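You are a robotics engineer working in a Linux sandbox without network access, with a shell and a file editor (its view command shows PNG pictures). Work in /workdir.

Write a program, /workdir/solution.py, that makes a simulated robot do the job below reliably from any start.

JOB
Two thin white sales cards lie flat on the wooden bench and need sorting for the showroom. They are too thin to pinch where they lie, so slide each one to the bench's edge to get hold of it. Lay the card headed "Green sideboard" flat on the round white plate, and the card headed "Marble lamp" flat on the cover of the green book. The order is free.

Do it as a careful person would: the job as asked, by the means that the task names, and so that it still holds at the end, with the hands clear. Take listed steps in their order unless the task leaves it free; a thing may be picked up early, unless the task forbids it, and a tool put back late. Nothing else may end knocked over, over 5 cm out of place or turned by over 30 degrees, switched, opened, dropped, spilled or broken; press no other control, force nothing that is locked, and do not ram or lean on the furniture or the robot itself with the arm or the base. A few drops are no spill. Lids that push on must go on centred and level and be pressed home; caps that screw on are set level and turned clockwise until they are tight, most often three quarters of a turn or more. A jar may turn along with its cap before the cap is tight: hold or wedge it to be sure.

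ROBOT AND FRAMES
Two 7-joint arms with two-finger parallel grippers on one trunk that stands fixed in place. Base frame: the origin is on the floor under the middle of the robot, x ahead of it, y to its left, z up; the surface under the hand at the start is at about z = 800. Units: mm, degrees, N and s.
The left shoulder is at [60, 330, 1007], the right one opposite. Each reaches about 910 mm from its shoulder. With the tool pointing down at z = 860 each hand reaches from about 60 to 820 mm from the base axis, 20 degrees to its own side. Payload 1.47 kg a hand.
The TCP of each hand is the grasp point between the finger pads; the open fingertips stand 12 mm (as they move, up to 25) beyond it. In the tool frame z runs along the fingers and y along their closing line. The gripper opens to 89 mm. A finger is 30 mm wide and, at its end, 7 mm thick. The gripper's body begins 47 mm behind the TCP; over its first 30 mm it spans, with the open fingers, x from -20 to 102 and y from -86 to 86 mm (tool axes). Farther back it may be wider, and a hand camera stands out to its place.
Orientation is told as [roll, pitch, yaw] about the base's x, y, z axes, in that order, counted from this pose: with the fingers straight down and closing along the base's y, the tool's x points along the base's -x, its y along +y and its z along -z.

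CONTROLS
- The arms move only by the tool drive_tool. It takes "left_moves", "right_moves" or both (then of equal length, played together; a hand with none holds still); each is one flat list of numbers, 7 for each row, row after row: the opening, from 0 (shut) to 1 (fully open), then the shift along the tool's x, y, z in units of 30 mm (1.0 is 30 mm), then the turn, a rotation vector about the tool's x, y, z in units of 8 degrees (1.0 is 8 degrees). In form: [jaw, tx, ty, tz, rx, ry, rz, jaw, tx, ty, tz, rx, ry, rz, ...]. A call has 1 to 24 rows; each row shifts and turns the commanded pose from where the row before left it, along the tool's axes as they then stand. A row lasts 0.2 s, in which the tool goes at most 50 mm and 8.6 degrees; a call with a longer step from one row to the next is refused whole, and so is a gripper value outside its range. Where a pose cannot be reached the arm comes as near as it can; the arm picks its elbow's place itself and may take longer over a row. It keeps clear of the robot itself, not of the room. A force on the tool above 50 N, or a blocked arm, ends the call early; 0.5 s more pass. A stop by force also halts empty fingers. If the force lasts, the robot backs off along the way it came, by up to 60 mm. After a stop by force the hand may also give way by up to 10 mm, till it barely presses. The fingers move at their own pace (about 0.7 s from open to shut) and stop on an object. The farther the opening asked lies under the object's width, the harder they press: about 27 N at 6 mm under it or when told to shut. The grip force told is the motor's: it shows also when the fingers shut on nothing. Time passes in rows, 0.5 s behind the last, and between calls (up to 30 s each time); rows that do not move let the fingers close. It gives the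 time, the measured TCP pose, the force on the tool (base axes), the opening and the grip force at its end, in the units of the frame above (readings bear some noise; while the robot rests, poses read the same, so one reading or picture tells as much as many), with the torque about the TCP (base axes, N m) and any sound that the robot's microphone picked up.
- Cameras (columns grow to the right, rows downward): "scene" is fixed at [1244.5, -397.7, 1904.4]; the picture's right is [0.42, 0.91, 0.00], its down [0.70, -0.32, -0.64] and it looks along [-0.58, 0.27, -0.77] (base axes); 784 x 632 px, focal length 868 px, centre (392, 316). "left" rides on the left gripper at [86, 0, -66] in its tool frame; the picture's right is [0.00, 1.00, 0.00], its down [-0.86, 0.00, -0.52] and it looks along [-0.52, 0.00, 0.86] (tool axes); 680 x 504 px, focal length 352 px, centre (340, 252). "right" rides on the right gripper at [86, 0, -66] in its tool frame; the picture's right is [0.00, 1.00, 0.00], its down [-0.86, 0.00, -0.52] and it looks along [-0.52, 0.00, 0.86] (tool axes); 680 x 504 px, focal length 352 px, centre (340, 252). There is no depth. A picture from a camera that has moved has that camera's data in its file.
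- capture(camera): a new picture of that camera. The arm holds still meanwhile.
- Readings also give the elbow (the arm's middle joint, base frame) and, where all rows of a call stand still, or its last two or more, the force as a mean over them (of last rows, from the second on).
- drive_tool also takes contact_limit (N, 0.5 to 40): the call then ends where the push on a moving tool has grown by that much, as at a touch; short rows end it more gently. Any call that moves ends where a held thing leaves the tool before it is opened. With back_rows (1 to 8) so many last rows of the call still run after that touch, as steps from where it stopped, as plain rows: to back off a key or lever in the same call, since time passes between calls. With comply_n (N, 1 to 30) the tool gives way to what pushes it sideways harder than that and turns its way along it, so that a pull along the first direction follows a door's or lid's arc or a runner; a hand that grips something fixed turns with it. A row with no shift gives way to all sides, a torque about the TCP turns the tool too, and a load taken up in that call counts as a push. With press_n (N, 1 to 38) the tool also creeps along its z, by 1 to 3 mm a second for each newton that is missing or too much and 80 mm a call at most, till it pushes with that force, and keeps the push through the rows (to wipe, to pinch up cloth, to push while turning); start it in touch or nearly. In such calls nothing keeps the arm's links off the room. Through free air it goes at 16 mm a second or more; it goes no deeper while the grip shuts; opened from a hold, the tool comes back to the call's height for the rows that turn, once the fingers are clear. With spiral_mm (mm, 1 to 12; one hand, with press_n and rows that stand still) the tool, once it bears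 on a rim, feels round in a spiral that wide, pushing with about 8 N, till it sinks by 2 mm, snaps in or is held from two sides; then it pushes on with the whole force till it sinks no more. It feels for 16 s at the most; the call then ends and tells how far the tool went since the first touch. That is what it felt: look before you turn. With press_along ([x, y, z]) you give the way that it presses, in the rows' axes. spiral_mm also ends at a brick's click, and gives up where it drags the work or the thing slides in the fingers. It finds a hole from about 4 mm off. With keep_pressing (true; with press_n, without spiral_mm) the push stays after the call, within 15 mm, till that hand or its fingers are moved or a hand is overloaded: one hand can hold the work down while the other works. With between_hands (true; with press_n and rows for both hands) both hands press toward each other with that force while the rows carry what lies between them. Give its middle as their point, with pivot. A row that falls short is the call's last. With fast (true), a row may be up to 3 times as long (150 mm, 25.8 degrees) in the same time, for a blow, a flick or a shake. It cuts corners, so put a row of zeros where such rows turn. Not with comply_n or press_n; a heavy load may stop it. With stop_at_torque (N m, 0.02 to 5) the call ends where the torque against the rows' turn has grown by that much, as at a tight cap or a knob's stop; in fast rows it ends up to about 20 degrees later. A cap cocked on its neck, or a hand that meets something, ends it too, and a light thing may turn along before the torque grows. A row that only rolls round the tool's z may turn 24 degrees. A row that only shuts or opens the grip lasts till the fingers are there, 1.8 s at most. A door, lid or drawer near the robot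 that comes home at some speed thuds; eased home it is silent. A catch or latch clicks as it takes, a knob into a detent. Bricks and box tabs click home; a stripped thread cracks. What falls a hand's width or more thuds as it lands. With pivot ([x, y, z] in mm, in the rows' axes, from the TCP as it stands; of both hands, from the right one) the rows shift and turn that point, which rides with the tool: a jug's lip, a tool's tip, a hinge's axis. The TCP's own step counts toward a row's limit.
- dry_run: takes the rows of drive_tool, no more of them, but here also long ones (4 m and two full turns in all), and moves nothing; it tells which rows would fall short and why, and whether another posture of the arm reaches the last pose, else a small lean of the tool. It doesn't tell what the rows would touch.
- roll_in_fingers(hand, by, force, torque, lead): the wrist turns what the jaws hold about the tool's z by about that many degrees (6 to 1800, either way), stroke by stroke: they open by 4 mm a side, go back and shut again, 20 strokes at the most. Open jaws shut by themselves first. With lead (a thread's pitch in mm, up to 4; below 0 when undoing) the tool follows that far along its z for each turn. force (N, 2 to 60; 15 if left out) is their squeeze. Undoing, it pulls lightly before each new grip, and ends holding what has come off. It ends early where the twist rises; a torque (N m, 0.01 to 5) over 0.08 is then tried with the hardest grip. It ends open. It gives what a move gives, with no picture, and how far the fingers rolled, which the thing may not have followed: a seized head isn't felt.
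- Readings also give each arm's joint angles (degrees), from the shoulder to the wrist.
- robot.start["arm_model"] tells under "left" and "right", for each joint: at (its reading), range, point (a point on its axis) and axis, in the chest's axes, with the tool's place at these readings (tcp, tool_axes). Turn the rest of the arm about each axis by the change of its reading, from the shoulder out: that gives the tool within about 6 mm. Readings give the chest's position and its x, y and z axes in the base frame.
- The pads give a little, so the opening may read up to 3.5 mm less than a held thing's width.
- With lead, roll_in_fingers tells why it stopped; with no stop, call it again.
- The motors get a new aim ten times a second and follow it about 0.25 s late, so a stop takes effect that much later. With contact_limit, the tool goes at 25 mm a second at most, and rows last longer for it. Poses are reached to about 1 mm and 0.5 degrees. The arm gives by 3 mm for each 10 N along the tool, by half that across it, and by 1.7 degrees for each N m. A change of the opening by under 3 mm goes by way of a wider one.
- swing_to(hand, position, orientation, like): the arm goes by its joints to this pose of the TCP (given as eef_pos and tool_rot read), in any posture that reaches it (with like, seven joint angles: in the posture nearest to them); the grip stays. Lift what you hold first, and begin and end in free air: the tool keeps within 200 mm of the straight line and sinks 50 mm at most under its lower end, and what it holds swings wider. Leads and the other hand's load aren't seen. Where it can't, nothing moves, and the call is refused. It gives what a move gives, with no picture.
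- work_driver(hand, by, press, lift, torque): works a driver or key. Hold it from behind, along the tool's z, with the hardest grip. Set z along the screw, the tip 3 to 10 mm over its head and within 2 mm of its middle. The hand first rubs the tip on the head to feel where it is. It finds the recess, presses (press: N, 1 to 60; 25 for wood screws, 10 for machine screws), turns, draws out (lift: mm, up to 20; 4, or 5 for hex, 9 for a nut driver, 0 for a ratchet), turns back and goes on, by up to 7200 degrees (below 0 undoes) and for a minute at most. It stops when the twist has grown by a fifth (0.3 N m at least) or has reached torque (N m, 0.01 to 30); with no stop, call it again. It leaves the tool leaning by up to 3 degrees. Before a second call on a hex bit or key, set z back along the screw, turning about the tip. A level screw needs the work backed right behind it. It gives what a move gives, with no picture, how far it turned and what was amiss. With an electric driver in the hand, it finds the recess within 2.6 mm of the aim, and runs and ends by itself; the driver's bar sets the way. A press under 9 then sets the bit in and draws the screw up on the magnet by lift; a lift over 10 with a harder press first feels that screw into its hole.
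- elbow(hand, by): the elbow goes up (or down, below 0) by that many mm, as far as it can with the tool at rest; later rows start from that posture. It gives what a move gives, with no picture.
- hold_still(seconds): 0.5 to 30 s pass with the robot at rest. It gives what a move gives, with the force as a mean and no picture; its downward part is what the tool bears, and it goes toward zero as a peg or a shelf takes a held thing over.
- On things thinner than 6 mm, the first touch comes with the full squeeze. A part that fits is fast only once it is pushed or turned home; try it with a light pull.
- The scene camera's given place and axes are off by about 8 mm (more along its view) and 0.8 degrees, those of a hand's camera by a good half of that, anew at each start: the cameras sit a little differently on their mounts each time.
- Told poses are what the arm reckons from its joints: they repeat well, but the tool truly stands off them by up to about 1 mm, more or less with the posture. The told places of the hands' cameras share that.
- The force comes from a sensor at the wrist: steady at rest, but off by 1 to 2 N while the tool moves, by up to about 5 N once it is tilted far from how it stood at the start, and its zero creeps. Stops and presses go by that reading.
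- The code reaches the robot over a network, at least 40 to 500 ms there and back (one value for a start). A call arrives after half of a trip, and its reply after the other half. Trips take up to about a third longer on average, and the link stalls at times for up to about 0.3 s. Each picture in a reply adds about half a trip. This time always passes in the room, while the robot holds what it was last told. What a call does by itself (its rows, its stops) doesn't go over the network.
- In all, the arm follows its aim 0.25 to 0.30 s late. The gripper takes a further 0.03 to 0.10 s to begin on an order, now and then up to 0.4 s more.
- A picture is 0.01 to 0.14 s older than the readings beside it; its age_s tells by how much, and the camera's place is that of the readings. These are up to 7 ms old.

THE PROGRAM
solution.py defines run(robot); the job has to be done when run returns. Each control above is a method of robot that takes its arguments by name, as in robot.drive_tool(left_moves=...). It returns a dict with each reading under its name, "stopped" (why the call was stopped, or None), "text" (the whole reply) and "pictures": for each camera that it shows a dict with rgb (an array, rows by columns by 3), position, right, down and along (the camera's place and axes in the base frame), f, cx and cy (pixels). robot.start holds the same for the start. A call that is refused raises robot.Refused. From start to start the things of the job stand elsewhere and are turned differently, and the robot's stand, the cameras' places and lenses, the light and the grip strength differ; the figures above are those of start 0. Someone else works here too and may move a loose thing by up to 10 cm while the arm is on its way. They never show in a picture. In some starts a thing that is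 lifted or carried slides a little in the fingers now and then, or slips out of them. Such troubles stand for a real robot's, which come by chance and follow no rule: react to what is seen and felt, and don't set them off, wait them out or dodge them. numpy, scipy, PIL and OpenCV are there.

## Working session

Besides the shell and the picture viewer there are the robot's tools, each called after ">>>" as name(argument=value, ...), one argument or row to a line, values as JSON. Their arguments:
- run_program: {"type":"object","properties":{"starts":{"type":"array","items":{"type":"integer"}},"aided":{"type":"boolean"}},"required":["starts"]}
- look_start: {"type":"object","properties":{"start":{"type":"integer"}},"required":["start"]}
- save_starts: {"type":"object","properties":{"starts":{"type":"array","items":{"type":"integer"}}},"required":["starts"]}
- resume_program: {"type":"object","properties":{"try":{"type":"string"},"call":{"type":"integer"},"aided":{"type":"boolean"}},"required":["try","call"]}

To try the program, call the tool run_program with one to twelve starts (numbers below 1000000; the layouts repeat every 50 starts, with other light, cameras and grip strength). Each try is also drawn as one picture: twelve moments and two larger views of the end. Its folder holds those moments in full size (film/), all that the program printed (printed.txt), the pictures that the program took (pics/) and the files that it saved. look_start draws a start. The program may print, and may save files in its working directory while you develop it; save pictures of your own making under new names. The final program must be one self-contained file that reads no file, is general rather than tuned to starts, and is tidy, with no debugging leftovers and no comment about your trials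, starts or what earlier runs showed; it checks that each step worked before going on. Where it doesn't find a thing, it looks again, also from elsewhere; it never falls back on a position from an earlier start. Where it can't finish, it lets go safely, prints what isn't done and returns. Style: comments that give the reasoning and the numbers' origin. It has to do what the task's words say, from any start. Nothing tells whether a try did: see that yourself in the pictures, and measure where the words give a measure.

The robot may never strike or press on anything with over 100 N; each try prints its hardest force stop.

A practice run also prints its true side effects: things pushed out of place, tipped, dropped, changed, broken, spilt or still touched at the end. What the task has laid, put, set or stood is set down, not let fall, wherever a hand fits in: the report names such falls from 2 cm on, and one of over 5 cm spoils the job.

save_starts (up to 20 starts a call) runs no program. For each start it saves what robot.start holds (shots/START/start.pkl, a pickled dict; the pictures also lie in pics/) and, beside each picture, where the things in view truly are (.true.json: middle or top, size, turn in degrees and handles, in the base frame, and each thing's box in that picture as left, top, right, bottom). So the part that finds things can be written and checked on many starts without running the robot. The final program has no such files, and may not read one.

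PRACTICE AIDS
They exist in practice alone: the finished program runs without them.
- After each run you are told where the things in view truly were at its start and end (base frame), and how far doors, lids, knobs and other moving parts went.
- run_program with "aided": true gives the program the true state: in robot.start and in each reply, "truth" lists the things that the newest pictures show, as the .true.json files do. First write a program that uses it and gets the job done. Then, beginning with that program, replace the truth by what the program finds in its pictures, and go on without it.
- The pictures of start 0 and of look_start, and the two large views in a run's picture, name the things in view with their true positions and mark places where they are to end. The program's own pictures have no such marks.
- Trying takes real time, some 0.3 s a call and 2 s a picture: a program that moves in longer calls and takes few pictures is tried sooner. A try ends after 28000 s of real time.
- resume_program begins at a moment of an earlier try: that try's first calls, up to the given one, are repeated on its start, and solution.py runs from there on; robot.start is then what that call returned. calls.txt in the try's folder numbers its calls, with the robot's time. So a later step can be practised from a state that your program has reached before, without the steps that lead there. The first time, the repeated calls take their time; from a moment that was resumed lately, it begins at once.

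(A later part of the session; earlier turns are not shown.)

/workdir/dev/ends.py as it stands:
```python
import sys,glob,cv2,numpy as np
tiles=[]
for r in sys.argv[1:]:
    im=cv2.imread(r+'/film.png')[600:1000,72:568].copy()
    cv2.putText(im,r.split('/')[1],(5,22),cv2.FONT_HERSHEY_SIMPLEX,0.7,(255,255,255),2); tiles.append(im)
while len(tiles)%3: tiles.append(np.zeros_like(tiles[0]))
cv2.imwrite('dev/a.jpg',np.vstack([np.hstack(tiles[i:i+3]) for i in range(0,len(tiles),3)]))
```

>>> run_program(
  starts=[416,1139,1031,1100,1024,1128,1083,1108,1105,1004,1035,1022],
)

```text
start 416: the program ran to its end; ended at 277 s after 162 calls; force stops 0; side effects: none; picture: runs/060_start416/film.png
truly, at the start (base frame, mm): sideboard sales card middle [397.0, 174.0, 800.0], turned 122.0 degrees; side plate middle [716.0, 196.0, 810.0], turned 113.0 degrees; lamp sales card middle [355.0, -160.0, 800.0], turned 87.0 degrees; dark linen book middle [571.0, -76.0, 814.0], turned 165.0 degrees
truly, at the end (base frame, mm): sideboard sales card middle [713.0, 194.0, 809.0], turned 143.0 degrees; side plate middle [716.0, 196.0, 810.0], turned 113.0 degrees; lamp sales card middle [572.0, -76.0, 828.0], turned 77.0 degrees; dark linen book middle [571.0, -76.0, 814.0], turned 165.0 degrees; kitchen scale tare button middle [629.0, -465.0, 819.0], slid to -0.0 (shut 0.0, open 2.0)
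truly, parts that move: kitchen scale tare button slides from 0 (shut) to 2 (open) mm: -0 at the start, -0 to -0 on the way, -0 at the end; left cabinet door turns from 0 (shut) to 100 (open) degrees: 0 at the start, 0 to 0 on the way, 0 at the end; ink pad lid turns from 0 (shut) to 175 (open) degrees: -0 at the start, -0 to -0 on the way, -0 at the end; right cabinet door turns from 0 (shut) to 100 (open) degrees: 0 at the start, 0 to 0 on the way, 0 at the end
"Green sideboard" lies on the plate.
"Marble lamp" lies on the book.

start 1139: the program ran to its end; ended at 297 s after 171 calls; force stops 0; side effects: none; picture: runs/060_start1139/film.png
truly, at the start (base frame, mm): sideboard sales card middle [417.0, 38.0, 800.0], turned 81.0 degrees; side plate middle [808.0, 148.0, 810.0], turned 87.0 degrees; lamp sales card middle [442.0, -248.0, 800.0], turned 95.0 degrees; dark linen book middle [702.0, -138.0, 814.0], turned 38.0 degrees
truly, at the end (base frame, mm): sideboard sales card middle [807.0, 147.0, 811.0], turned 104.0 degrees; side plate middle [808.0, 148.0, 810.0], turned 87.0 degrees; lamp sales card middle [703.0, -141.0, 828.0], turned 48.0 degrees; dark linen book middle [702.0, -138.0, 814.0], turned 38.0 degrees
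truly, parts that move: ink pad lid turns from 0 (shut) to 175 (open) degrees: -0 at the start, -0 to -0 on the way, -0 at the end; left cabinet door turns from 0 (shut) to 100 (open) degrees: 0 at the start, 0 to 0 on the way, 0 at the end; right cabinet door turns from 0 (shut) to 100 (open) degrees: 0 at the start, 0 to 0 on the way, 0 at the end
"Green sideboard" lies on the plate.
"Marble lamp" lies on the book.

start 1031: the program ran to its end; ended at 407 s after 185 calls; force stops 0; side effects: none; picture: runs/060_start1031/film.png
truly, at the start (base frame, mm): sideboard sales card middle [481.0, 373.0, 800.0], turned -88.0 degrees; side plate middle [709.0, 172.0, 810.0], turned -169.0 degrees; lamp sales card middle [522.0, 152.0, 800.0], turned 106.0 degrees; dark linen book middle [624.0, -110.0, 814.0], turned 112.0 degrees
truly, at the end (base frame, mm): sideboard sales card middle [709.0, 173.0, 811.0], turned -69.0 degrees; side plate middle [709.0, 172.0, 810.0], turned -169.0 degrees; lamp sales card middle [624.0, -108.0, 828.0], turned 101.0 degrees; dark linen book middle [624.0, -110.0, 814.0], turned 112.0 degrees; kitchen scale tare button middle [629.0, -415.0, 819.0], slid to -0.0 (shut 0.0, open 2.0); glass candle holder middle [660.0, -540.0, 865.0], turned -90.0 degrees
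truly, parts that move: kitchen scale tare button slides from 0 (shut) to 2 (open) mm: -0 at the start, -0 to -0 on the way, -0 at the end; left cabinet door turns from 0 (shut) to 100 (open) degrees: 0 at the start, 0 to 0 on the way, 0 at the end; right cabinet door turns from 0 (shut) to 100 (open) degrees: 0 at the start, 0 to 0 on the way, 0 at the end; ink pad lid turns from 0 (shut) to 175 (open) degrees: -0 at the start, -0 to -0 on the way, -0 at the end
"Green sideboard" lies on the plate.
"Marble lamp" lies on the book.

start 1100: the program ran to its end; ended at 391 s after 219 calls; force stops 0; side effects: none; picture: runs/060_start1100/film.png
truly, at the start (base frame, mm): sideboard sales card middle [428.0, 55.0, 800.0], turned -106.0 degrees; side plate middle [746.0, 170.0, 810.0], turned -20.0 degrees; lamp sales card middle [438.0, -356.0, 800.0], turned -169.0 degrees; dark linen book middle [651.0, -112.0, 814.0], turned 68.0 degrees; kitchen scale tare button middle [679.0, -415.0, 819.0], slid to -0.0 (shut 0.0, open 2.0)
truly, at the end (base frame, mm): sideboard sales card middle [745.0, 172.0, 809.0], turned -62.0 degrees; side plate middle [746.0, 170.0, 810.0], turned -20.0 degrees; lamp sales card middle [652.0, -112.0, 828.0], turned 157.0 degrees; dark linen book middle [651.0, -112.0, 814.0], turned 68.0 degrees; kitchen scale tare button middle [679.0, -415.0, 819.0], slid to -0.0 (shut 0.0, open 2.0)
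truly, parts that move: kitchen scale tare button slides from 0 (shut) to 2 (open) mm: -0 at the start, -0 to -0 on the way, -0 at the end; right cabinet door turns from 0 (shut) to 100 (open) degrees: 0 at the start, 0 to 0 on the way, 0 at the end; ink pad lid turns from 0 (shut) to 175 (open) degrees: -0 at the start, -0 to -0 on the way, -0 at the end; left cabinet door turns from 0 (shut) to 100 (open) degrees: 0 at the start, 0 to 0 on the way, 0 at the end
Looking again: the card slipped out of the fingers
"Green sideboard" lies on the plate.
"Marble lamp" lies on the book.

start 1024: the program ran to its end; ended at 380 s after 213 calls; force stops 0; side effects: none; picture: runs/060_start1024/film.png
truly, at the start (base frame, mm): sideboard sales card middle [439.0, 14.0, 800.0], turned 132.0 degrees; side plate middle [725.0, 125.0, 810.0], turned -70.0 degrees; lamp sales card middle [469.0, -298.0, 800.0], turned -102.0 degrees; dark linen book middle [669.0, -137.0, 814.0], turned -28.0 degrees; kitchen scale tare button middle [629.0, -415.0, 819.0], slid to -0.0 (shut 0.0, open 2.0); kitchen scale middle [715.0, -360.0, 809.0], turned -90.0 degrees
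truly, at the end (base frame, mm): sideboard sales card middle [721.0, 121.0, 809.0], turned 148.0 degrees; side plate middle [725.0, 125.0, 810.0], turned -70.0 degrees; lamp sales card middle [669.0, -136.0, 828.0], turned -115.0 degrees; dark linen book middle [669.0, -137.0, 814.0], turned -28.0 degrees; kitchen scale tare button middle [629.0, -415.0, 819.0], slid to -0.0 (shut 0.0, open 2.0); glass candle holder middle [660.0, -540.0, 865.0], turned -90.0 degrees
truly, parts that move: kitchen scale tare button slides from 0 (shut) to 2 (open) mm: -0 at the start, -0 to -0 on the way, -0 at the end; left cabinet door turns from 0 (shut) to 100 (open) degrees: 0 at the start, 0 to 0 on the way, 0 at the end; right cabinet door turns from 0 (shut) to 100 (open) degrees: 0 at the start, 0 to 0 on the way, 0 at the end; ink pad lid turns from 0 (shut) to 175 (open) degrees: -0 at the start, -0 to -0 on the way, -0 at the end
"Green sideboard" lies on the plate.
"Marble lamp" lies on the book.

start 1128: the program ran to its end; ended at 383 s after 199 calls; force stops 0; side effects: none; picture: runs/060_start1128/film.png
truly, at the start (base frame, mm): sideboard sales card middle [469.0, 262.0, 800.0], turned -101.0 degrees; side plate middle [794.0, 144.0, 810.0], turned -151.0 degrees; lamp sales card middle [519.0, -119.0, 800.0], turned 142.0 degrees; dark linen book middle [736.0, -121.0, 814.0], turned 164.0 degrees
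truly, at the end (base frame, mm): sideboard sales card middle [792.0, 143.0, 811.0], turned -79.0 degrees; side plate middle [794.0, 144.0, 810.0], turned -151.0 degrees; lamp sales card middle [733.0, -120.0, 828.0], turned 140.0 degrees; dark linen book middle [736.0, -121.0, 814.0], turned 164.0 degrees; kitchen scale tare button middle [679.0, -465.0, 819.0], slid to -0.0 (shut 0.0, open 2.0)
truly, parts that move: kitchen scale tare button slides from 0 (shut) to 2 (open) mm: -0 at the start, -0 to -0 on the way, -0 at the end; left cabinet door turns from 0 (shut) to 100 (open) degrees: 0 at the start, 0 to 0 on the way, 0 at the end; ink pad lid turns from 0 (shut) to 175 (open) degrees: -0 at the start, -0 to -0 on the way, -0 at the end; right cabinet door turns from 0 (shut) to 100 (open) degrees: 0 at the start, 0 to 0 on the way, 0 at the end
Looking again: "Marble lamp" is not under the fingertips
"Green sideboard" lies on the plate.
"Marble lamp" lies on the book.

start 1083: the program ran to its end; ended at 384 s after 210 calls; force stops 0; side effects: none; picture: runs/060_start1083/film.png
truly, at the start (base frame, mm): sideboard sales card middle [465.0, 183.0, 800.0], turned -30.0 degrees; side plate middle [675.0, 63.0, 810.0], turned 88.0 degrees; lamp sales card middle [402.0, -102.0, 800.0], turned 27.0 degrees; dark linen book middle [664.0, -164.0, 814.0], turned -90.0 degrees; kitchen scale tare button middle [629.0, -465.0, 819.0], slid to -0.0 (shut 0.0, open 2.0); right cabinet door middle [856.0, -115.0, 1000.0], turned to 0.0 degrees (shut 0.0, open 100.0); kitchen scale middle [715.0, -410.0, 809.0], turned -90.0 degrees
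truly, at the end (base frame, mm): sideboard sales card middle [674.0, 62.0, 811.0], turned -18.0 degrees; side plate middle [675.0, 63.0, 810.0], turned 88.0 degrees; lamp sales card middle [665.0, -164.0, 828.0], turned -1.0 degrees; dark linen book middle [664.0, -164.0, 814.0], turned -90.0 degrees; kitchen scale tare button middle [629.0, -465.0, 819.0], slid to -0.0 (shut 0.0, open 2.0)
truly, parts that move: kitchen scale tare button slides from 0 (shut) to 2 (open) mm: -0 at the start, -0 to -0 on the way, -0 at the end; right cabinet door turns from 0 (shut) to 100 (open) degrees: 0 at the start, 0 to 0 on the way, 0 at the end; left cabinet door turns from 0 (shut) to 100 (open) degrees: 0 at the start, 0 to 0 on the way, 0 at the end; ink pad lid turns from 0 (shut) to 175 (open) degrees: -0 at the start, -0 to -0 on the way, -0 at the end
"Green sideboard" lies on the plate.
"Marble lamp" lies on the book.

start 1108: the program ran to its end; ended at 387 s after 190 calls; force stops 0; side effects: none; picture: runs/060_start1108/film.png
truly, at the start (base frame, mm): sideboard sales card middle [335.0, 0.0, 800.0], turned -21.0 degrees; side plate middle [668.0, 194.0, 810.0], turned -49.0 degrees; lamp sales card middle [426.0, -216.0, 800.0], turned -167.0 degrees; dark linen book middle [626.0, -88.0, 814.0], turned -95.0 degrees; kitchen scale tare button middle [579.0, -415.0, 819.0], slid to -0.0 (shut 0.0, open 2.0); kitchen scale middle [665.0, -360.0, 809.0], turned -90.0 degrees; right cabinet door middle [806.0, -65.0, 1000.0], turned to 0.0 degrees (shut 0.0, open 100.0); glass candle holder middle [610.0, -540.0, 865.0], turned -90.0 degrees; left cabinet door middle [806.0, 165.0, 1000.0], turned to 0.0 degrees (shut 0.0, open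 100.0)
truly, at the end (base frame, mm): sideboard sales card middle [666.0, 190.0, 809.0], turned 5.0 degrees; side plate middle [668.0, 194.0, 810.0], turned -49.0 degrees; lamp sales card middle [630.0, -89.0, 828.0], turned 173.0 degrees; dark linen book middle [626.0, -88.0, 814.0], turned -95.0 degrees; kitchen scale tare button middle [579.0, -415.0, 819.0], slid to -0.0 (shut 0.0, open 2.0); glass candle holder middle [610.0, -540.0, 865.0], turned -90.0 degrees; kitchen scale middle [665.0, -360.0, 809.0], turned -90.0 degrees
truly, parts that move: kitchen scale tare button slides from 0 (shut) to 2 (open) mm: -0 at the start, -0 to -0 on the way, -0 at the end; right cabinet door turns from 0 (shut) to 100 (open) degrees: 0 at the start, 0 to 0 on the way, 0 at the end; left cabinet door turns from 0 (shut) to 100 (open) degrees: 0 at the start, 0 to 0 on the way, 0 at the end; ink pad lid turns from 0 (shut) to 175 (open) degrees: -0 at the start, -0 to -0 on the way, -0 at the end
"Green sideboard" lies on the plate.
"Marble lamp" lies on the book.

start 1105: the program ran to its end; ended at 276 s after 161 calls; force stops 0; side effects: none; picture: runs/060_start1105/film.png
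truly, at the start (base frame, mm): sideboard sales card middle [403.0, 69.0, 800.0], turned -58.0 degrees; side plate middle [625.0, 224.0, 810.0], turned -155.0 degrees; lamp sales card middle [451.0, -191.0, 800.0], turned -116.0 degrees; dark linen book middle [652.0, -150.0, 814.0], turned -117.0 degrees; kitchen scale tare button middle [629.0, -465.0, 819.0], slid to -0.0 (shut 0.0, open 2.0); kitchen scale middle [715.0, -410.0, 809.0], turned -90.0 degrees; right cabinet door middle [856.0, -115.0, 1000.0], turned to 0.0 degrees (shut 0.0, open 100.0)
truly, at the end (base frame, mm): sideboard sales card middle [622.0, 230.0, 810.0], turned -39.0 degrees; side plate middle [625.0, 224.0, 810.0], turned -155.0 degrees; lamp sales card middle [650.0, -156.0, 828.0], turned -121.0 degrees; dark linen book middle [652.0, -150.0, 814.0], turned -117.0 degrees; kitchen scale tare button middle [629.0, -465.0, 819.0], slid to -0.0 (shut 0.0, open 2.0)
truly, parts that move: kitchen scale tare button slides from 0 (shut) to 2 (open) mm: -0 at the start, -0 to -0 on the way, -0 at the end; right cabinet door turns from 0 (shut) to 100 (open) degrees: 0 at the start, 0 to 0 on the way, 0 at the end; left cabinet door turns from 0 (shut) to 100 (open) degrees: 0 at the start, 0 to 0 on the way, 0 at the end; ink pad lid turns from 0 (shut) to 175 (open) degrees: -0 at the start, -0 to -0 on the way, -0 at the end
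"Green sideboard" lies on the plate.
"Marble lamp" lies on the book.

start 1004: the program ran to its end; ended at 300 s after 168 calls; force stops 0; side effects: none; picture: runs/060_start1004/film.png
truly, at the start (base frame, mm): sideboard sales card middle [368.0, 138.0, 800.0], turned 139.0 degrees; side plate middle [644.0, 169.0, 810.0], turned -126.0 degrees; lamp sales card middle [384.0, -127.0, 800.0], turned -101.0 degrees; dark linen book middle [583.0, -104.0, 814.0], turned -21.0 degrees; left cabinet door middle [806.0, 115.0, 1000.0], turned to 0.0 degrees (shut 0.0, open 100.0); right cabinet door middle [806.0, -115.0, 1000.0], turned to 0.0 degrees (shut 0.0, open 100.0)
truly, at the end (base frame, mm): sideboard sales card middle [641.0, 174.0, 809.0], turned 155.0 degrees; side plate middle [644.0, 169.0, 810.0], turned -126.0 degrees; lamp sales card middle [581.0, -106.0, 828.0], turned -110.0 degrees; dark linen book middle [583.0, -104.0, 814.0], turned -21.0 degrees; kitchen scale tare button middle [579.0, -465.0, 819.0], slid to -0.0 (shut 0.0, open 2.0); glass candle holder middle [610.0, -590.0, 865.0], turned -90.0 degrees; kitchen scale middle [665.0, -410.0, 809.0], turned -90.0 degrees
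truly, parts that move: left cabinet door turns from 0 (shut) to 100 (open) degrees: 0 at the start, 0 to 0 on the way, 0 at the end; right cabinet door turns from 0 (shut) to 100 (open) degrees: 0 at the start, 0 to 0 on the way, 0 at the end; kitchen scale tare button slides from 0 (shut) to 2 (open) mm: -0 at the start, -0 to -0 on the way, -0 at the end; ink pad lid turns from 0 (shut) to 175 (open) degrees: -0 at the start, -0 to -0 on the way, -0 at the end
"Green sideboard" lies on the plate.
"Marble lamp" lies on the book.

start 1035: the program ran to its end; ended at 362 s after 173 calls; force stops 0; side effects: none; picture: runs/060_start1035/film.png
truly, at the start (base frame, mm): sideboard sales card middle [499.0, 218.0, 800.0], turned -98.0 degrees; side plate middle [709.0, 154.0, 810.0], turned 76.0 degrees; lamp sales card middle [446.0, -267.0, 800.0], turned 170.0 degrees; dark linen book middle [689.0, -161.0, 814.0], turned 18.0 degrees; ink pad lid middle [758.0, 410.0, 814.0], turned to -0.0 degrees (shut 0.0, open 175.0); ink pad middle [759.0, 410.0, 806.0], turned -90.0 degrees; left cabinet door middle [856.0, 114.0, 1000.0], turned to 0.0 degrees (shut 0.0, open 100.0); kitchen scale tare button middle [629.0, -465.0, 819.0], slid to -0.0 (shut 0.0, open 2.0); right cabinet door middle [856.0, -115.0, 1000.0], turned to 0.0 degrees (shut 0.0, open 100.0); kitchen scale middle [715.0, -410.0, 809.0], turned -90.0 degrees
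truly, at the end (base frame, mm): sideboard sales card middle [711.0, 153.0, 809.0], turned -74.0 degrees; side plate middle [709.0, 154.0, 810.0], turned 76.0 degrees; lamp sales card middle [687.0, -165.0, 828.0], turned 168.0 degrees; dark linen book middle [689.0, -161.0, 814.0], turned 18.0 degrees; kitchen scale tare button middle [629.0, -465.0, 819.0], slid to -0.0 (shut 0.0, open 2.0)
truly, parts that move: ink pad lid turns from 0 (shut) to 175 (open) degrees: -0 at the start, -0 to -0 on the way, -0 at the end; left cabinet door turns from 0 (shut) to 100 (open) degrees: 0 at the start, 0 to 0 on the way, 0 at the end; kitchen scale tare button slides from 0 (shut) to 2 (open) mm: -0 at the start, -0 to -0 on the way, -0 at the end; right cabinet door turns from 0 (shut) to 100 (open) degrees: 0 at the start, 0 to 0 on the way, 0 at the end
"Green sideboard" lies on the plate.
"Marble lamp" lies on the book.

start 1022: the program ran to its end; ended at 375 s after 196 calls; force stops 0; side effects: none; picture: runs/060_start1022/film.png
truly, at the start (base frame, mm): sideboard sales card middle [382.0, 122.0, 800.0], turned -63.0 degrees; side plate middle [630.0, 1.0, 810.0], turned -169.0 degrees; lamp sales card middle [410.0, -167.0, 800.0], turned -91.0 degrees; dark linen book middle [680.0, -229.0, 814.0], turned -179.0 degrees; left cabinet door middle [806.0, 115.0, 1000.0], turned to 0.0 degrees (shut 0.0, open 100.0); kitchen scale tare button middle [579.0, -465.0, 819.0], slid to -0.0 (shut 0.0, open 2.0); kitchen scale middle [665.0, -410.0, 809.0], turned -90.0 degrees; right cabinet door middle [806.0, -115.0, 1000.0], turned to 0.0 degrees (shut 0.0, open 100.0); ink pad lid middle [690.0, 410.0, 814.0], turned to -0.0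 degrees (shut 0.0, open 175.0); ink pad middle [691.0, 410.0, 806.0], turned -90.0 degrees
truly, at the end (base frame, mm): sideboard sales card middle [629.0, 5.0, 809.0], turned -60.0 degrees; side plate middle [630.0, 1.0, 810.0], turned -168.0 degrees; lamp sales card middle [681.0, -230.0, 828.0], turned -101.0 degrees; dark linen book middle [680.0, -229.0, 814.0], turned -179.0 degrees; kitchen scale tare button middle [579.0, -465.0, 819.0], slid to -0.0 (shut 0.0, open 2.0); glass candle holder middle [610.0, -590.0, 865.0], turned -90.0 degrees; kitchen scale middle [665.0, -410.0, 809.0], turned -90.0 degrees
truly, parts that move: left cabinet door turns from 0 (shut) to 100 (open) degrees: 0 at the start, 0 to 0 on the way, 0 at the end; kitchen scale tare button slides from 0 (shut) to 2 (open) mm: -0 at the start, -0 to -0 on the way, -0 at the end; right cabinet door turns from 0 (shut) to 100 (open) degrees: 0 at the start, 0 to 0 on the way, 0 at the end; ink pad lid turns from 0 (shut) to 175 (open) degrees: -0 at the start, -0 to -0 on the way, -0 at the end
"Green sideboard" lies on the plate.
"Marble lamp" lies on the book.
```

```bash
cd /workdir && ls runs | tail -15 && wc solution.py && cp solution.py dev/good_060.py && python3 dev/ends.py runs/060_start* && md5sum solution.py
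```

```text
053_start525
053_start630
053_start638
060_start1004
060_start1022
060_start1024
060_start1031
060_start1035
060_start1083
060_start1100
060_start1105
060_start1108
060_start1128
060_start1139
060_start416
 1224  8735 66089 solution.py
ea56b8c72e4b03e4e315896b1c705543  solution.py
```

```bash
cd /workdir && cat solution.py | sed -n 1,420p
```

```text
"""Sort two sales cards: slide each to the bench's edge, pinch it there and lay it on its place.

For each card:
  1. The shut fingertips press on it and drag it till about 30 mm of it stand out over the edge.
  2. The hand turns nearly level, feels for the bench's front with its lower finger and pinches the card.
  3. The other hand's camera watches from above (a hand's own camera sees a held card edge-on) and
     measures the card in the fingers and the plate or book under it.
  4. The card's far end is set down first; the near end then slides down the lower finger.
After each card, and after any trouble, everything is looked for anew and the next step chosen from that.

Units: mm, degrees, N; base frame unless said otherwise.
"""
from collections import namedtuple
from itertools import cycle

import cv2
import numpy as np
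from scipy.optimize import least_squares
from scipy.spatial.transform import Rotation

JOBS = {"Green sideboard": "plate", "Marble lamp": "book"}

# The things' sizes, measured in the pictures.
BENCH_Z = 800.0                      # as the task gives it; refined by sight and by touch
EDGE_RADIUS = 6.0                    # the rounding between the bench's top and its front
CARD = np.array([63.5, 38.0])        # half sizes: a 5 x 3 inch card
BORDER_INSET = 3.8                   # a dark line is printed round its face, this far in
HEADING_FROM_MIDDLE = 26.1           # a heading stands this far toward one long side, centred
HEADING = {"Green sideboard": (42.6, 4.0), "Marble lamp": (37.2, 5.7)}  # half sizes of its print
BOOK = np.array([100.0, 70.0])       # half sizes of the cover
PLATE_RADIUS = 99.0
TOP = {"book": 28.0, "plate": 20.0}  # the cover and the rim over the bench
REST = {"book": 28.0, "plate": 9.5}  # a laid card over the bench; on the plate its corners lie on the slope

UP = np.array([0.0, 0.0, 1.0])

# A place and three axes (the columns). A card's axes: along its length, across it, out of its face.
Pose = namedtuple("Pose", "at axes")


class Trouble(Exception):
    """A step did not work; the hands withdraw and everything is looked for again."""


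def turn(rotation_vector):
    return Rotation.from_rotvec(rotation_vector, degrees=True).as_matrix()


def heading_to(yaw):
    """The level unit vector at this angle from the base's x."""
    return turn(UP * yaw)[:, 0]


def yaw_of(vector):
    return float(np.degrees(np.arctan2(vector[1], vector[0])))


def tilt_of(pose):
    return float(np.degrees(np.arccos(min(1.0, abs(pose.axes[2, 2])))))


def level(vector):
    return np.array([vector[0], vector[1], 0.0])


def apart(a, b):
    """The distance between two places as seen from above."""
    return float(np.hypot(a[0] - b[0], a[1] - b[1]))


def place(pose, points):
    """Points given in a pose's own plane, in the base frame."""
    return pose.at + points @ pose.axes[:, :2].T


def rectangle(half, spacing):
    """Points along a rectangle's sides, clear of its corners, and their outward normals."""
    points, normals = [], []
    for normal in np.array([(1.0, 0.0), (0.0, 1.0), (-1.0, 0.0), (0.0, -1.0)]):
        along = np.array([-normal[1], normal[0]])
        reach = abs(along @ half) - 3
        for step in np.linspace(-reach, reach, int(2 * reach / spacing) + 1):
            points.append(normal * half + along * step)
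            normals.append(normal)
    return np.array(points), np.array(normals)


def corners(pose, half=CARD):
    return place(pose, half * np.array([(1, 1), (-1, 1), (-1, -1), (1, -1)]))


# ---------------------------------------------------------------- seeing

ROUND = np.array([heading_to(angle)[:2] for angle in range(0, 360, 3)])
OUTLINES = {"card": rectangle(CARD - BORDER_INSET, 2.0), "book": rectangle(BOOK, 4.0),
            "plate": (ROUND * PLATE_RADIUS, ROUND)}

# A fitted outline: its pose, the share of it that was seen, and where (pixels; indices into the outline).
Fit = namedtuple("Fit", "pose seen pixels index")


def tones(rgb):
    """Per pixel, in logarithms: red over blue, green over both, brightness.

    A colour cast only adds a constant to these and shade only changes the last."""
    r, g, b = cv2.split(np.log(cv2.GaussianBlur(rgb.astype(np.float32), (0, 0), 0.8) + 4))
    return np.dstack([r - b, g - (r + b) / 2, (r + g + b) / 3])


def wood_tone(rgb):
    """The bench's tones, from a picture in which it makes up most of the brighter half."""
    values = tones(rgb).reshape(-1, 3)
    return np.median(values[values[:, 2] > np.median(values[:, 2])], axis=0)


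def ramp(value, zero, one):
    return np.clip((value - zero) / (one - zero), 0, 1).astype(np.float32)


class View:
    """A picture from a hand's camera, sorted into wood, white and green."""

    def __init__(self, picture, wood, mount):
        self.focal, self.centre = picture["f"], np.array([picture["cx"], picture["cy"]])
        self.told = Pose(np.array(picture["position"], float),
                         np.column_stack([picture["right"], picture["down"], picture["along"]]))
        self.mount = mount
        self.grey = picture["rgb"].astype(np.float32).mean(axis=2)
        # Against the bench, white measures (-0.36, -0.06, +0.3) and the book's cloth (-0.27, +0.03, -0.35);
        # the bench itself stays within 0.07 in the first and falls to -0.6 in shade. The limits lie between.
        warmth, greenness, light = cv2.split(tones(picture["rgb"]) - wood.astype(np.float32))
        # Right beside a thing the shade gets as deep as -1.3; that dark, the robot's black stand may pass for wood.
        self.wood = ramp(warmth, -0.24, -0.08) * ramp(light, -1.7, -1.3)
        self.lit_wood = self.wood * ramp(light, -1.1, -0.8)
        self.white = ramp(warmth, -0.12, -0.24) * ramp(greenness, 0.0, -0.03) * ramp(light, -0.7, -0.4)
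        self.green = ramp(warmth, -0.08, -0.2) * ramp(greenness, -0.035, -0.005) * ramp(light, -1.2, -0.9)
        # With much dark floor in the picture a camera may overexpose: paper reaches 255 and its print fades out.
        self.burnt = ramp(self.grey, 235, 250)

    def camera(self, mount=None):
        """Where the camera is: as told, put right by its mount's error (a shift and a turn in its own axes)."""
        mount = self.mount if mount is None else mount
        return Pose(self.told.at + self.told.axes @ mount[:3], self.told.axes @ turn(mount[3:]))

    def pixels(self, points):
        camera = self.camera()
        local = (points - camera.at) @ camera.axes
        return self.centre + self.focal * local[..., :2] / np.maximum(local[..., 2:], 1.0)

    def on_plane(self, pixels, pose, mount=None):
        """Where the rays through these pixels meet a pose's plane, in that plane's own coordinates."""
        camera = self.camera(mount)
        rays = np.column_stack([(pixels - self.centre) / self.focal, np.ones(len(pixels))])
        rays = rays @ camera.axes.T @ pose.axes
        eye = (camera.at - pose.at) @ pose.axes
        return eye[:2] - rays[:, :2] * eye[2] / rays[:, 2:]

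    def sample(self, layer, pixels):
        """A layer's values at these pixels; 0 outside the picture."""
        return cv2.remap(layer, pixels.astype(np.float32), None, cv2.INTER_LINEAR)

    def smooth_grey(self, point, blur):
        """The grey picture, blurred by so many mm as measured at a point."""
        sigma = blur * self.focal / np.linalg.norm(point - self.camera().at)
        return cv2.GaussianBlur(self.grey, (0, 0), max(sigma, 0.3))


def grid(pose, half, step):
    """A grid on a pose's plane: its rows follow the pose's second axis, its columns the first."""
    first, second = np.meshgrid(np.arange(-half[0], half[0], step), np.arange(-half[1], half[1], step))
    return place(pose, np.dstack([first, second]))


def ink_map(grey, size):
    """How much darker than the paper round them the strokes thinner than so many cells are."""
    paper = cv2.morphologyEx(grey, cv2.MORPH_CLOSE, np.ones((size, size), np.uint8))
    return (paper - grey) / (paper + 10)


def propose(view, kind, plane, half, most):
    """The likeliest rough poses of a thing in a plane, by sliding its outline over the rectified picture."""
    cell = 2.0
    if kind == "card":
        # The printed border shows on any ground, the white plate included. It is a faint line
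        # (6 % of contrast with the softest lens), so it is picked out at twice the resolution.
        fine = view.pixels(grid(plane, half, cell / 2))
        paper = cv2.morphologyEx(view.sample(view.white, fine), cv2.MORPH_CLOSE, np.ones((5, 5), np.uint8))
        ink = ramp(ink_map(view.sample(view.smooth_grey(plane.at, 0.4), fine), 5), 0.025, 0.07) * paper
        # On burnt-out paper the line is drawn in where it has to be.
        burnt = cv2.morphologyEx(view.sample(view.burnt, fine), cv2.MORPH_CLOSE, np.ones((7, 7), np.uint8))
        depth = cv2.distanceTransform((burnt > 0.1).astype(np.uint8), cv2.DIST_L2, 3) * cell / 2
        ink = np.maximum(ink, burnt * (abs(depth - BORDER_INSET) < 0.6))
        ink = cv2.GaussianBlur(cv2.dilate(ink, np.ones((3, 3), np.uint8)), (0, 0), 1.2)
        layers = [(ink[::2, ::2], 0.0), ((paper * (1 - ink))[::2, ::2], -19.0)]
    else:
        pixels = view.pixels(grid(plane, half, cell))
        # Beside the book's cover the pale edges of its pages may show.
        inside, outside = (view.green, view.wood + view.white) if kind == "book" else (view.white, view.wood)
        layers = [(view.sample(inside, pixels), -6.0), (view.sample(outside, pixels), 7.0)]
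    points, normals = OUTLINES[kind]
    radius = int(np.linalg.norm(points, axis=1).max() / cell) + 6
    best = np.zeros(layers[0][0].shape, np.float32)
    best_yaw = np.zeros_like(best)
    for yaw in [0] if kind == "plate" else range(0, 180, 4):
        score = np.ones_like(best)
        for layer, offset in layers:
            cells = np.rint((points + offset * normals) @ turn(UP * yaw)[:2, :2].T / cell).astype(int) + radius
            stencil = np.zeros((2 * radius + 1, 2 * radius + 1), np.float32)
            np.add.at(stencil, (cells[:, 1], cells[:, 0]), 1 / len(cells))
            score *= cv2.filter2D(layer, -1, stencil, borderType=cv2.BORDER_CONSTANT)
        best_yaw[score > best] = yaw
        best = np.maximum(best, score)
    poses = []
    while len(poses) < most and best.max() > 0.15:  # 0.15: some 40 % of the outline fit both layers
        row, column = np.unravel_index(best.argmax(), best.shape)
        at = place(plane, np.array([column, row]) * cell - half)
        poses.append(Pose(at, plane.axes @ turn(UP * best_yaw[row, column])))
        cv2.circle(best, (int(column), int(row)), 12, 0, -1)
    return poses


def outline(view, kind, pose):
    """A thing's outline in its own plane. Where a side of the book faces the camera, it is that side's foot."""
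    points, normals = OUTLINES[kind]
    if kind == "book":
        eye = (view.camera().at - pose.at) @ pose.axes
        facing = ((eye[:2] - points) * normals).sum(axis=1, keepdims=True) > 0
        points = points + facing * (eye[:2] - points) * TOP["book"] / (eye[2] + TOP["book"])
    return points, normals


def trace(view, kind, pose, reach):
    """Looks across the expected outline, so far to each side, for the true one. Gives pixels and indices."""
    points, normals = outline(view, kind, pose)
    step = 0.25
    gap = int((1.9 if kind == "card" else 3.0) / step)  # the paper beside the line; the two sides of an edge
    offsets = np.arange(-reach - gap * step, reach + (gap + 0.5) * step, step)
    pixels, farther_out = (view.pixels(place(pose, points[:, None] + (offsets + more)[:, None] * normals[:, None]))
                           for more in (0.0, BORDER_INSET))
    inner, middle, outer = slice(None, -2 * gap), slice(gap, -gap), slice(2 * gap, None)
    if kind == "card":
        grey = cv2.blur(view.sample(view.smooth_grey(pose.at, 0.25), pixels), (1, 3))  # joins a dotted line
        white = view.sample(view.white, pixels)
        paper = np.minimum(grey[:, inner], grey[:, outer])
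        response = (paper - grey[:, middle]) / (paper + 10) * np.minimum(white[:, inner], white[:, outer])
        least = 0.02
        # Where the line is burnt out, the card's own edge stands in for it: a fall by 25 grey levels or more.
        dark = cv2.blur(view.sample(255 - view.grey, farther_out), (2 * gap + 1, 1))
        fall = (dark[:, outer] - dark[:, inner]) * view.sample(view.burnt, pixels)[:, middle]
        response = np.where(response.max(axis=1, keepdims=True) > least, response, fall * least / 25)
    else:
        wood = view.sample(view.wood, pixels)
        inside = view.sample(view.green + view.white if kind == "book" else view.white, pixels)
        change = cv2.blur(wood, (gap, 1))
        response = np.minimum(inside[:, inner], wood[:, outer]) * (change[:, outer] - change[:, inner])
        response = cv2.blur(response, (2 * gap + 1, 1), borderType=cv2.BORDER_CONSTANT)
        least = 0.3
    index = np.flatnonzero(response.max(axis=1) > least)
    return pixels[index, response[index].argmax(axis=1) + gap], index


def moved(pose, change):
    """A pose shifted and turned in its own axes."""
    return Pose(pose.at + pose.axes @ change[:3], pose.axes @ turn(change[3:]))


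def misfit(view, kind, pose, pixels, index, mount=None):
    """How far traced points lie outside the outline of a thing at this pose."""
    points, normals = outline(view, kind, pose)
    return ((view.on_plane(pixels, pose, mount) - points[index]) * normals[index]).sum(axis=1)


def fit(view, kind, guess):
    """Refines a rough pose. A card may also rise and tilt; the plate and the book stand on the bench."""
    freedom = np.array([30, 30, 8, 4, 4, 20] if kind == "card" else [30, 30, 1, 0.02, 0.02, 20])
    change = np.zeros(6)
    for reach in (5.0, 3.0, 1.5) if kind == "card" else (22.0, 12.0, 6.0, 4.0):
        pixels, index = trace(view, kind, moved(guess, change), reach)
        if len(index) < 20:
            return Fit(guess, 0.0, pixels, index)
        change = least_squares(
            lambda c: np.r_[misfit(view, kind, moved(guess, c), pixels, index), 0.3 * c / freedom],
            change, loss="cauchy", f_scale=reach / 4, max_nfev=15).x
    pose = moved(guess, change)
    good = abs(misfit(view, kind, pose, pixels, index)) < (0.8 if kind == "card" else 3.0)
    return Fit(pose, good.sum() / len(OUTLINES[kind][0]), pixels[good], index[good])


def untwin(view, card):
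    """Tilted the opposite way about the line of sight, a card looks nearly the same. Gives the better of the two."""
    sight = view.camera().at - card.pose.at
    mirror = np.eye(3) - 2 * np.outer(sight, sight) / (sight @ sight)
    twin = fit(view, "card", Pose(card.pose.at, mirror @ card.pose.axes * [1, 1, -1]))
    return twin if twin.seen > card.seen + 0.1 else card


def detect(view, kind, planes, half, least):
    """The things of a kind near these planes of whose outline at least that share shows, the best seen first."""
    fits = [fit(view, kind, guess) for plane in planes
            for guess in propose(view, kind, plane, np.array(half, float), 4 if kind == "card" else 1)]
    fits = [untwin(view, one) if kind == "card" and 0.5 < one.seen < 0.9 else one for one in fits]
    found = []
    for one in sorted(fits, key=lambda f: -f.seen):
        # Two sides of a card and a line of its print also pass for over half of a card, overlapping the true one.
        if one.seen >= least and all(apart(one.pose.at, f.pose.at) > 50 for f in found):
            found.append(one)
    return found


def word_shape(ink):
    """A line of print at a standard size and contrast, less the band of ink that all lines have in common."""
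    line = cv2.GaussianBlur(cv2.resize(ink, (120, 16), interpolation=cv2.INTER_AREA), (0, 0), 1.0)
    line -= line.mean(axis=1, keepdims=True)
    return line / (line.std() + 1e-6)


def typeset(text):
    page = np.zeros((90, 40 * len(text)), np.uint8)
    cv2.putText(page, text, (10, 60), cv2.FONT_HERSHEY_COMPLEX, 1.6, 255, 3)
    left, top, width, height = cv2.boundingRect(page)
    return word_shape(page[top:top + height, left:left + width].astype(np.float32))


def likeness(seen, wanted):
    """How alike two lines of print are, 1 at best; letters may shift a little, as they do between typefaces."""
    cost = ((seen[:, :, None] - wanted[:, None, :]) ** 2).mean(axis=0)
    size = len(cost)
    total = np.full((size + 1, size + 1), np.inf)
    total[0, 0] = 0
    for i in range(size):
        for j in range(max(0, i - 5), min(size, i + 6)):
            total[i + 1, j + 1] = cost[i, j] + min(total[i, j], total[i, j + 1] + 0.3, total[i + 1, j] + 0.3)
    return 1 - total[-1, -1] / size / 2


def read_heading(view, pose):
    """Which of the job's headings the card bears, or None where neither stands out."""
    grey, cell, margin = view.smooth_grey(pose.at, 0.2), 0.4, 5

    def score(name, end_up):
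        axes = pose.axes @ turn(UP * end_up)
        box = grid(Pose(pose.at + axes[:, 1] * HEADING_FROM_MIDDLE, axes), np.add(HEADING[name], margin * cell), cell)
        ink = ink_map(view.sample(grey, view.pixels(box))[::-1], 15)
        return likeness(word_shape(ink[margin:-margin, margin:-margin]), typeset(name))

    # The right words score about 0.85, or 0.5 with a third of them hidden or in glare; the wrong ones under 0.4.
    (second, _), (first, name) = sorted((max(score(name, 0), score(name, 180)), name) for name in JOBS)
    return name if first > max(0.48, second + 0.15) else None


def find_edge(view, around, half):
    """The bench's front edge as a pose (first axis into the bench, second along the edge), or None.

    It is the straight line at which the wood begins as seen from the robot. The camera has to be over
    the bench; from farther back the wood would begin at the lower side of the bench's front."""
    points = grid(around, half, 0.5)[::6]
    pixels = view.pixels(points)
    wood = (view.sample(view.lit_wood, pixels) > 0.5).astype(np.uint8)
    wood = cv2.erode(wood, np.ones((1, 9), np.uint8), anchor=(0, 0))
    shown = view.sample(np.ones_like(view.wood), pixels) > 0.99
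    rows, first = np.arange(len(points)), wood.argmax(axis=1)
    # Wood also begins behind a card that stands out; unlike a pale floor, that is brighter than the wood.
    white, grey = view.sample(view.white, pixels), view.sample(view.grey, pixels)
    card = (white[rows, first - 6] > 0.5) & (grey[rows, first - 6] > grey[rows, first])
    usable = (first > 16) & shown[rows, first - 16] & ~card
    x, y = points[rows, first][usable, :2].T
    if len(x) < 20:
        return None
    # Of the lines within 10 degrees of the base's y, the one with the most points; fingers give slanted ones.
    slopes = np.tan(np.radians(np.arange(-10, 10.1, 0.5)))
    offsets = x - slopes[:, None] * y
    near = abs(offsets[:, :, None] - offsets[:, None, :]) < 1.8
    inliers = near[np.unravel_index(near.sum(axis=2).argmax(), offsets.shape)]
    if inliers.sum() < 20 or np.ptp(y[inliers]) < 0.5 * half[1]:
        return None
    slope, offset = np.polyfit(y[inliers], x[inliers], 1)
    middle = y[inliers].mean()
    at, axes = np.array([offset + slope * middle, middle, around.at[2]]), turn(-UP * np.degrees(np.arctan(slope)))
    inside, _, above = (view.camera().at - at) @ axes
    if inside < 0:
        return None
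    # The line of sight is a tangent to the rounding: the flatter it is, the farther in the bench seems to end.
    return Pose(at - axes[:, 0] * EDGE_RADIUS * (1 - np.tan(np.arctan2(above, inside) / 2)), axes)


def solve_mount(sightings):
    """The error of a camera's mount and the card's pose, from (view, fit) pairs of one card lying flat.

    Gives None where the views disagree, as they do when the card was moved between them."""
    card = sightings[0][1].pose
    card = Pose(card.at, turn(UP * yaw_of(card.axes[:, 0])))

    def card_at(unknowns):
        return moved(card, np.r_[unknowns[6:9], 0, 0, unknowns[9]])

    def errors(unknowns):
        # The card looks the same turned end for end, so each fit keeps its own numbering of the outline.
        flat = card_at(unknowns)
        return np.concatenate([
            misfit(view, "card", moved(flat, np.r_[np.zeros(5), 180 * (f.pose.axes[:, 0] @ card.axes[:, 0] < 0)]),
                   f.pixels, f.index, unknowns[:6]) for view, f in sightings])

    # The task gives the size of the error: about 4.5 mm and 0.45 degrees.
    usual = np.array([4.5, 4.5, 4.5, 0.45, 0.45, 0.45])
    unknowns = least_squares(lambda u: np.r_[errors(u), 2 * u[:6] / usual], np.zeros(10)).x
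    if np.sqrt(np.mean(errors(unknowns) ** 2)) > 0.8:
        return None
    return unknowns[:6], card_at(unknowns)


# ---------------------------------------------------------------- moving

TIP = 24.7                            # the fingertips beyond the TCP, shut or nearly; felt on the bench
FULL_GAP = 89.0
CAMERA = np.array([86.0, 0.0, -66.0])  # in the tool's axes; it looks 31 degrees toward the fingers
POINTING_DOWN = np.diag([-1.0, 1.0, -1.0])  # the tool's axes at roll, pitch and yaw 0

# The arm keeps its elbow near where it finds it. From this posture (camera on the hand's far side) every
# joint stays well inside its range through dragging, pinching and laying down; it is the same for both arms.
REST_JOINTS = [44.0, -53.0, -29.0, 127.0, -30.0, 83.0, 21.0]
```

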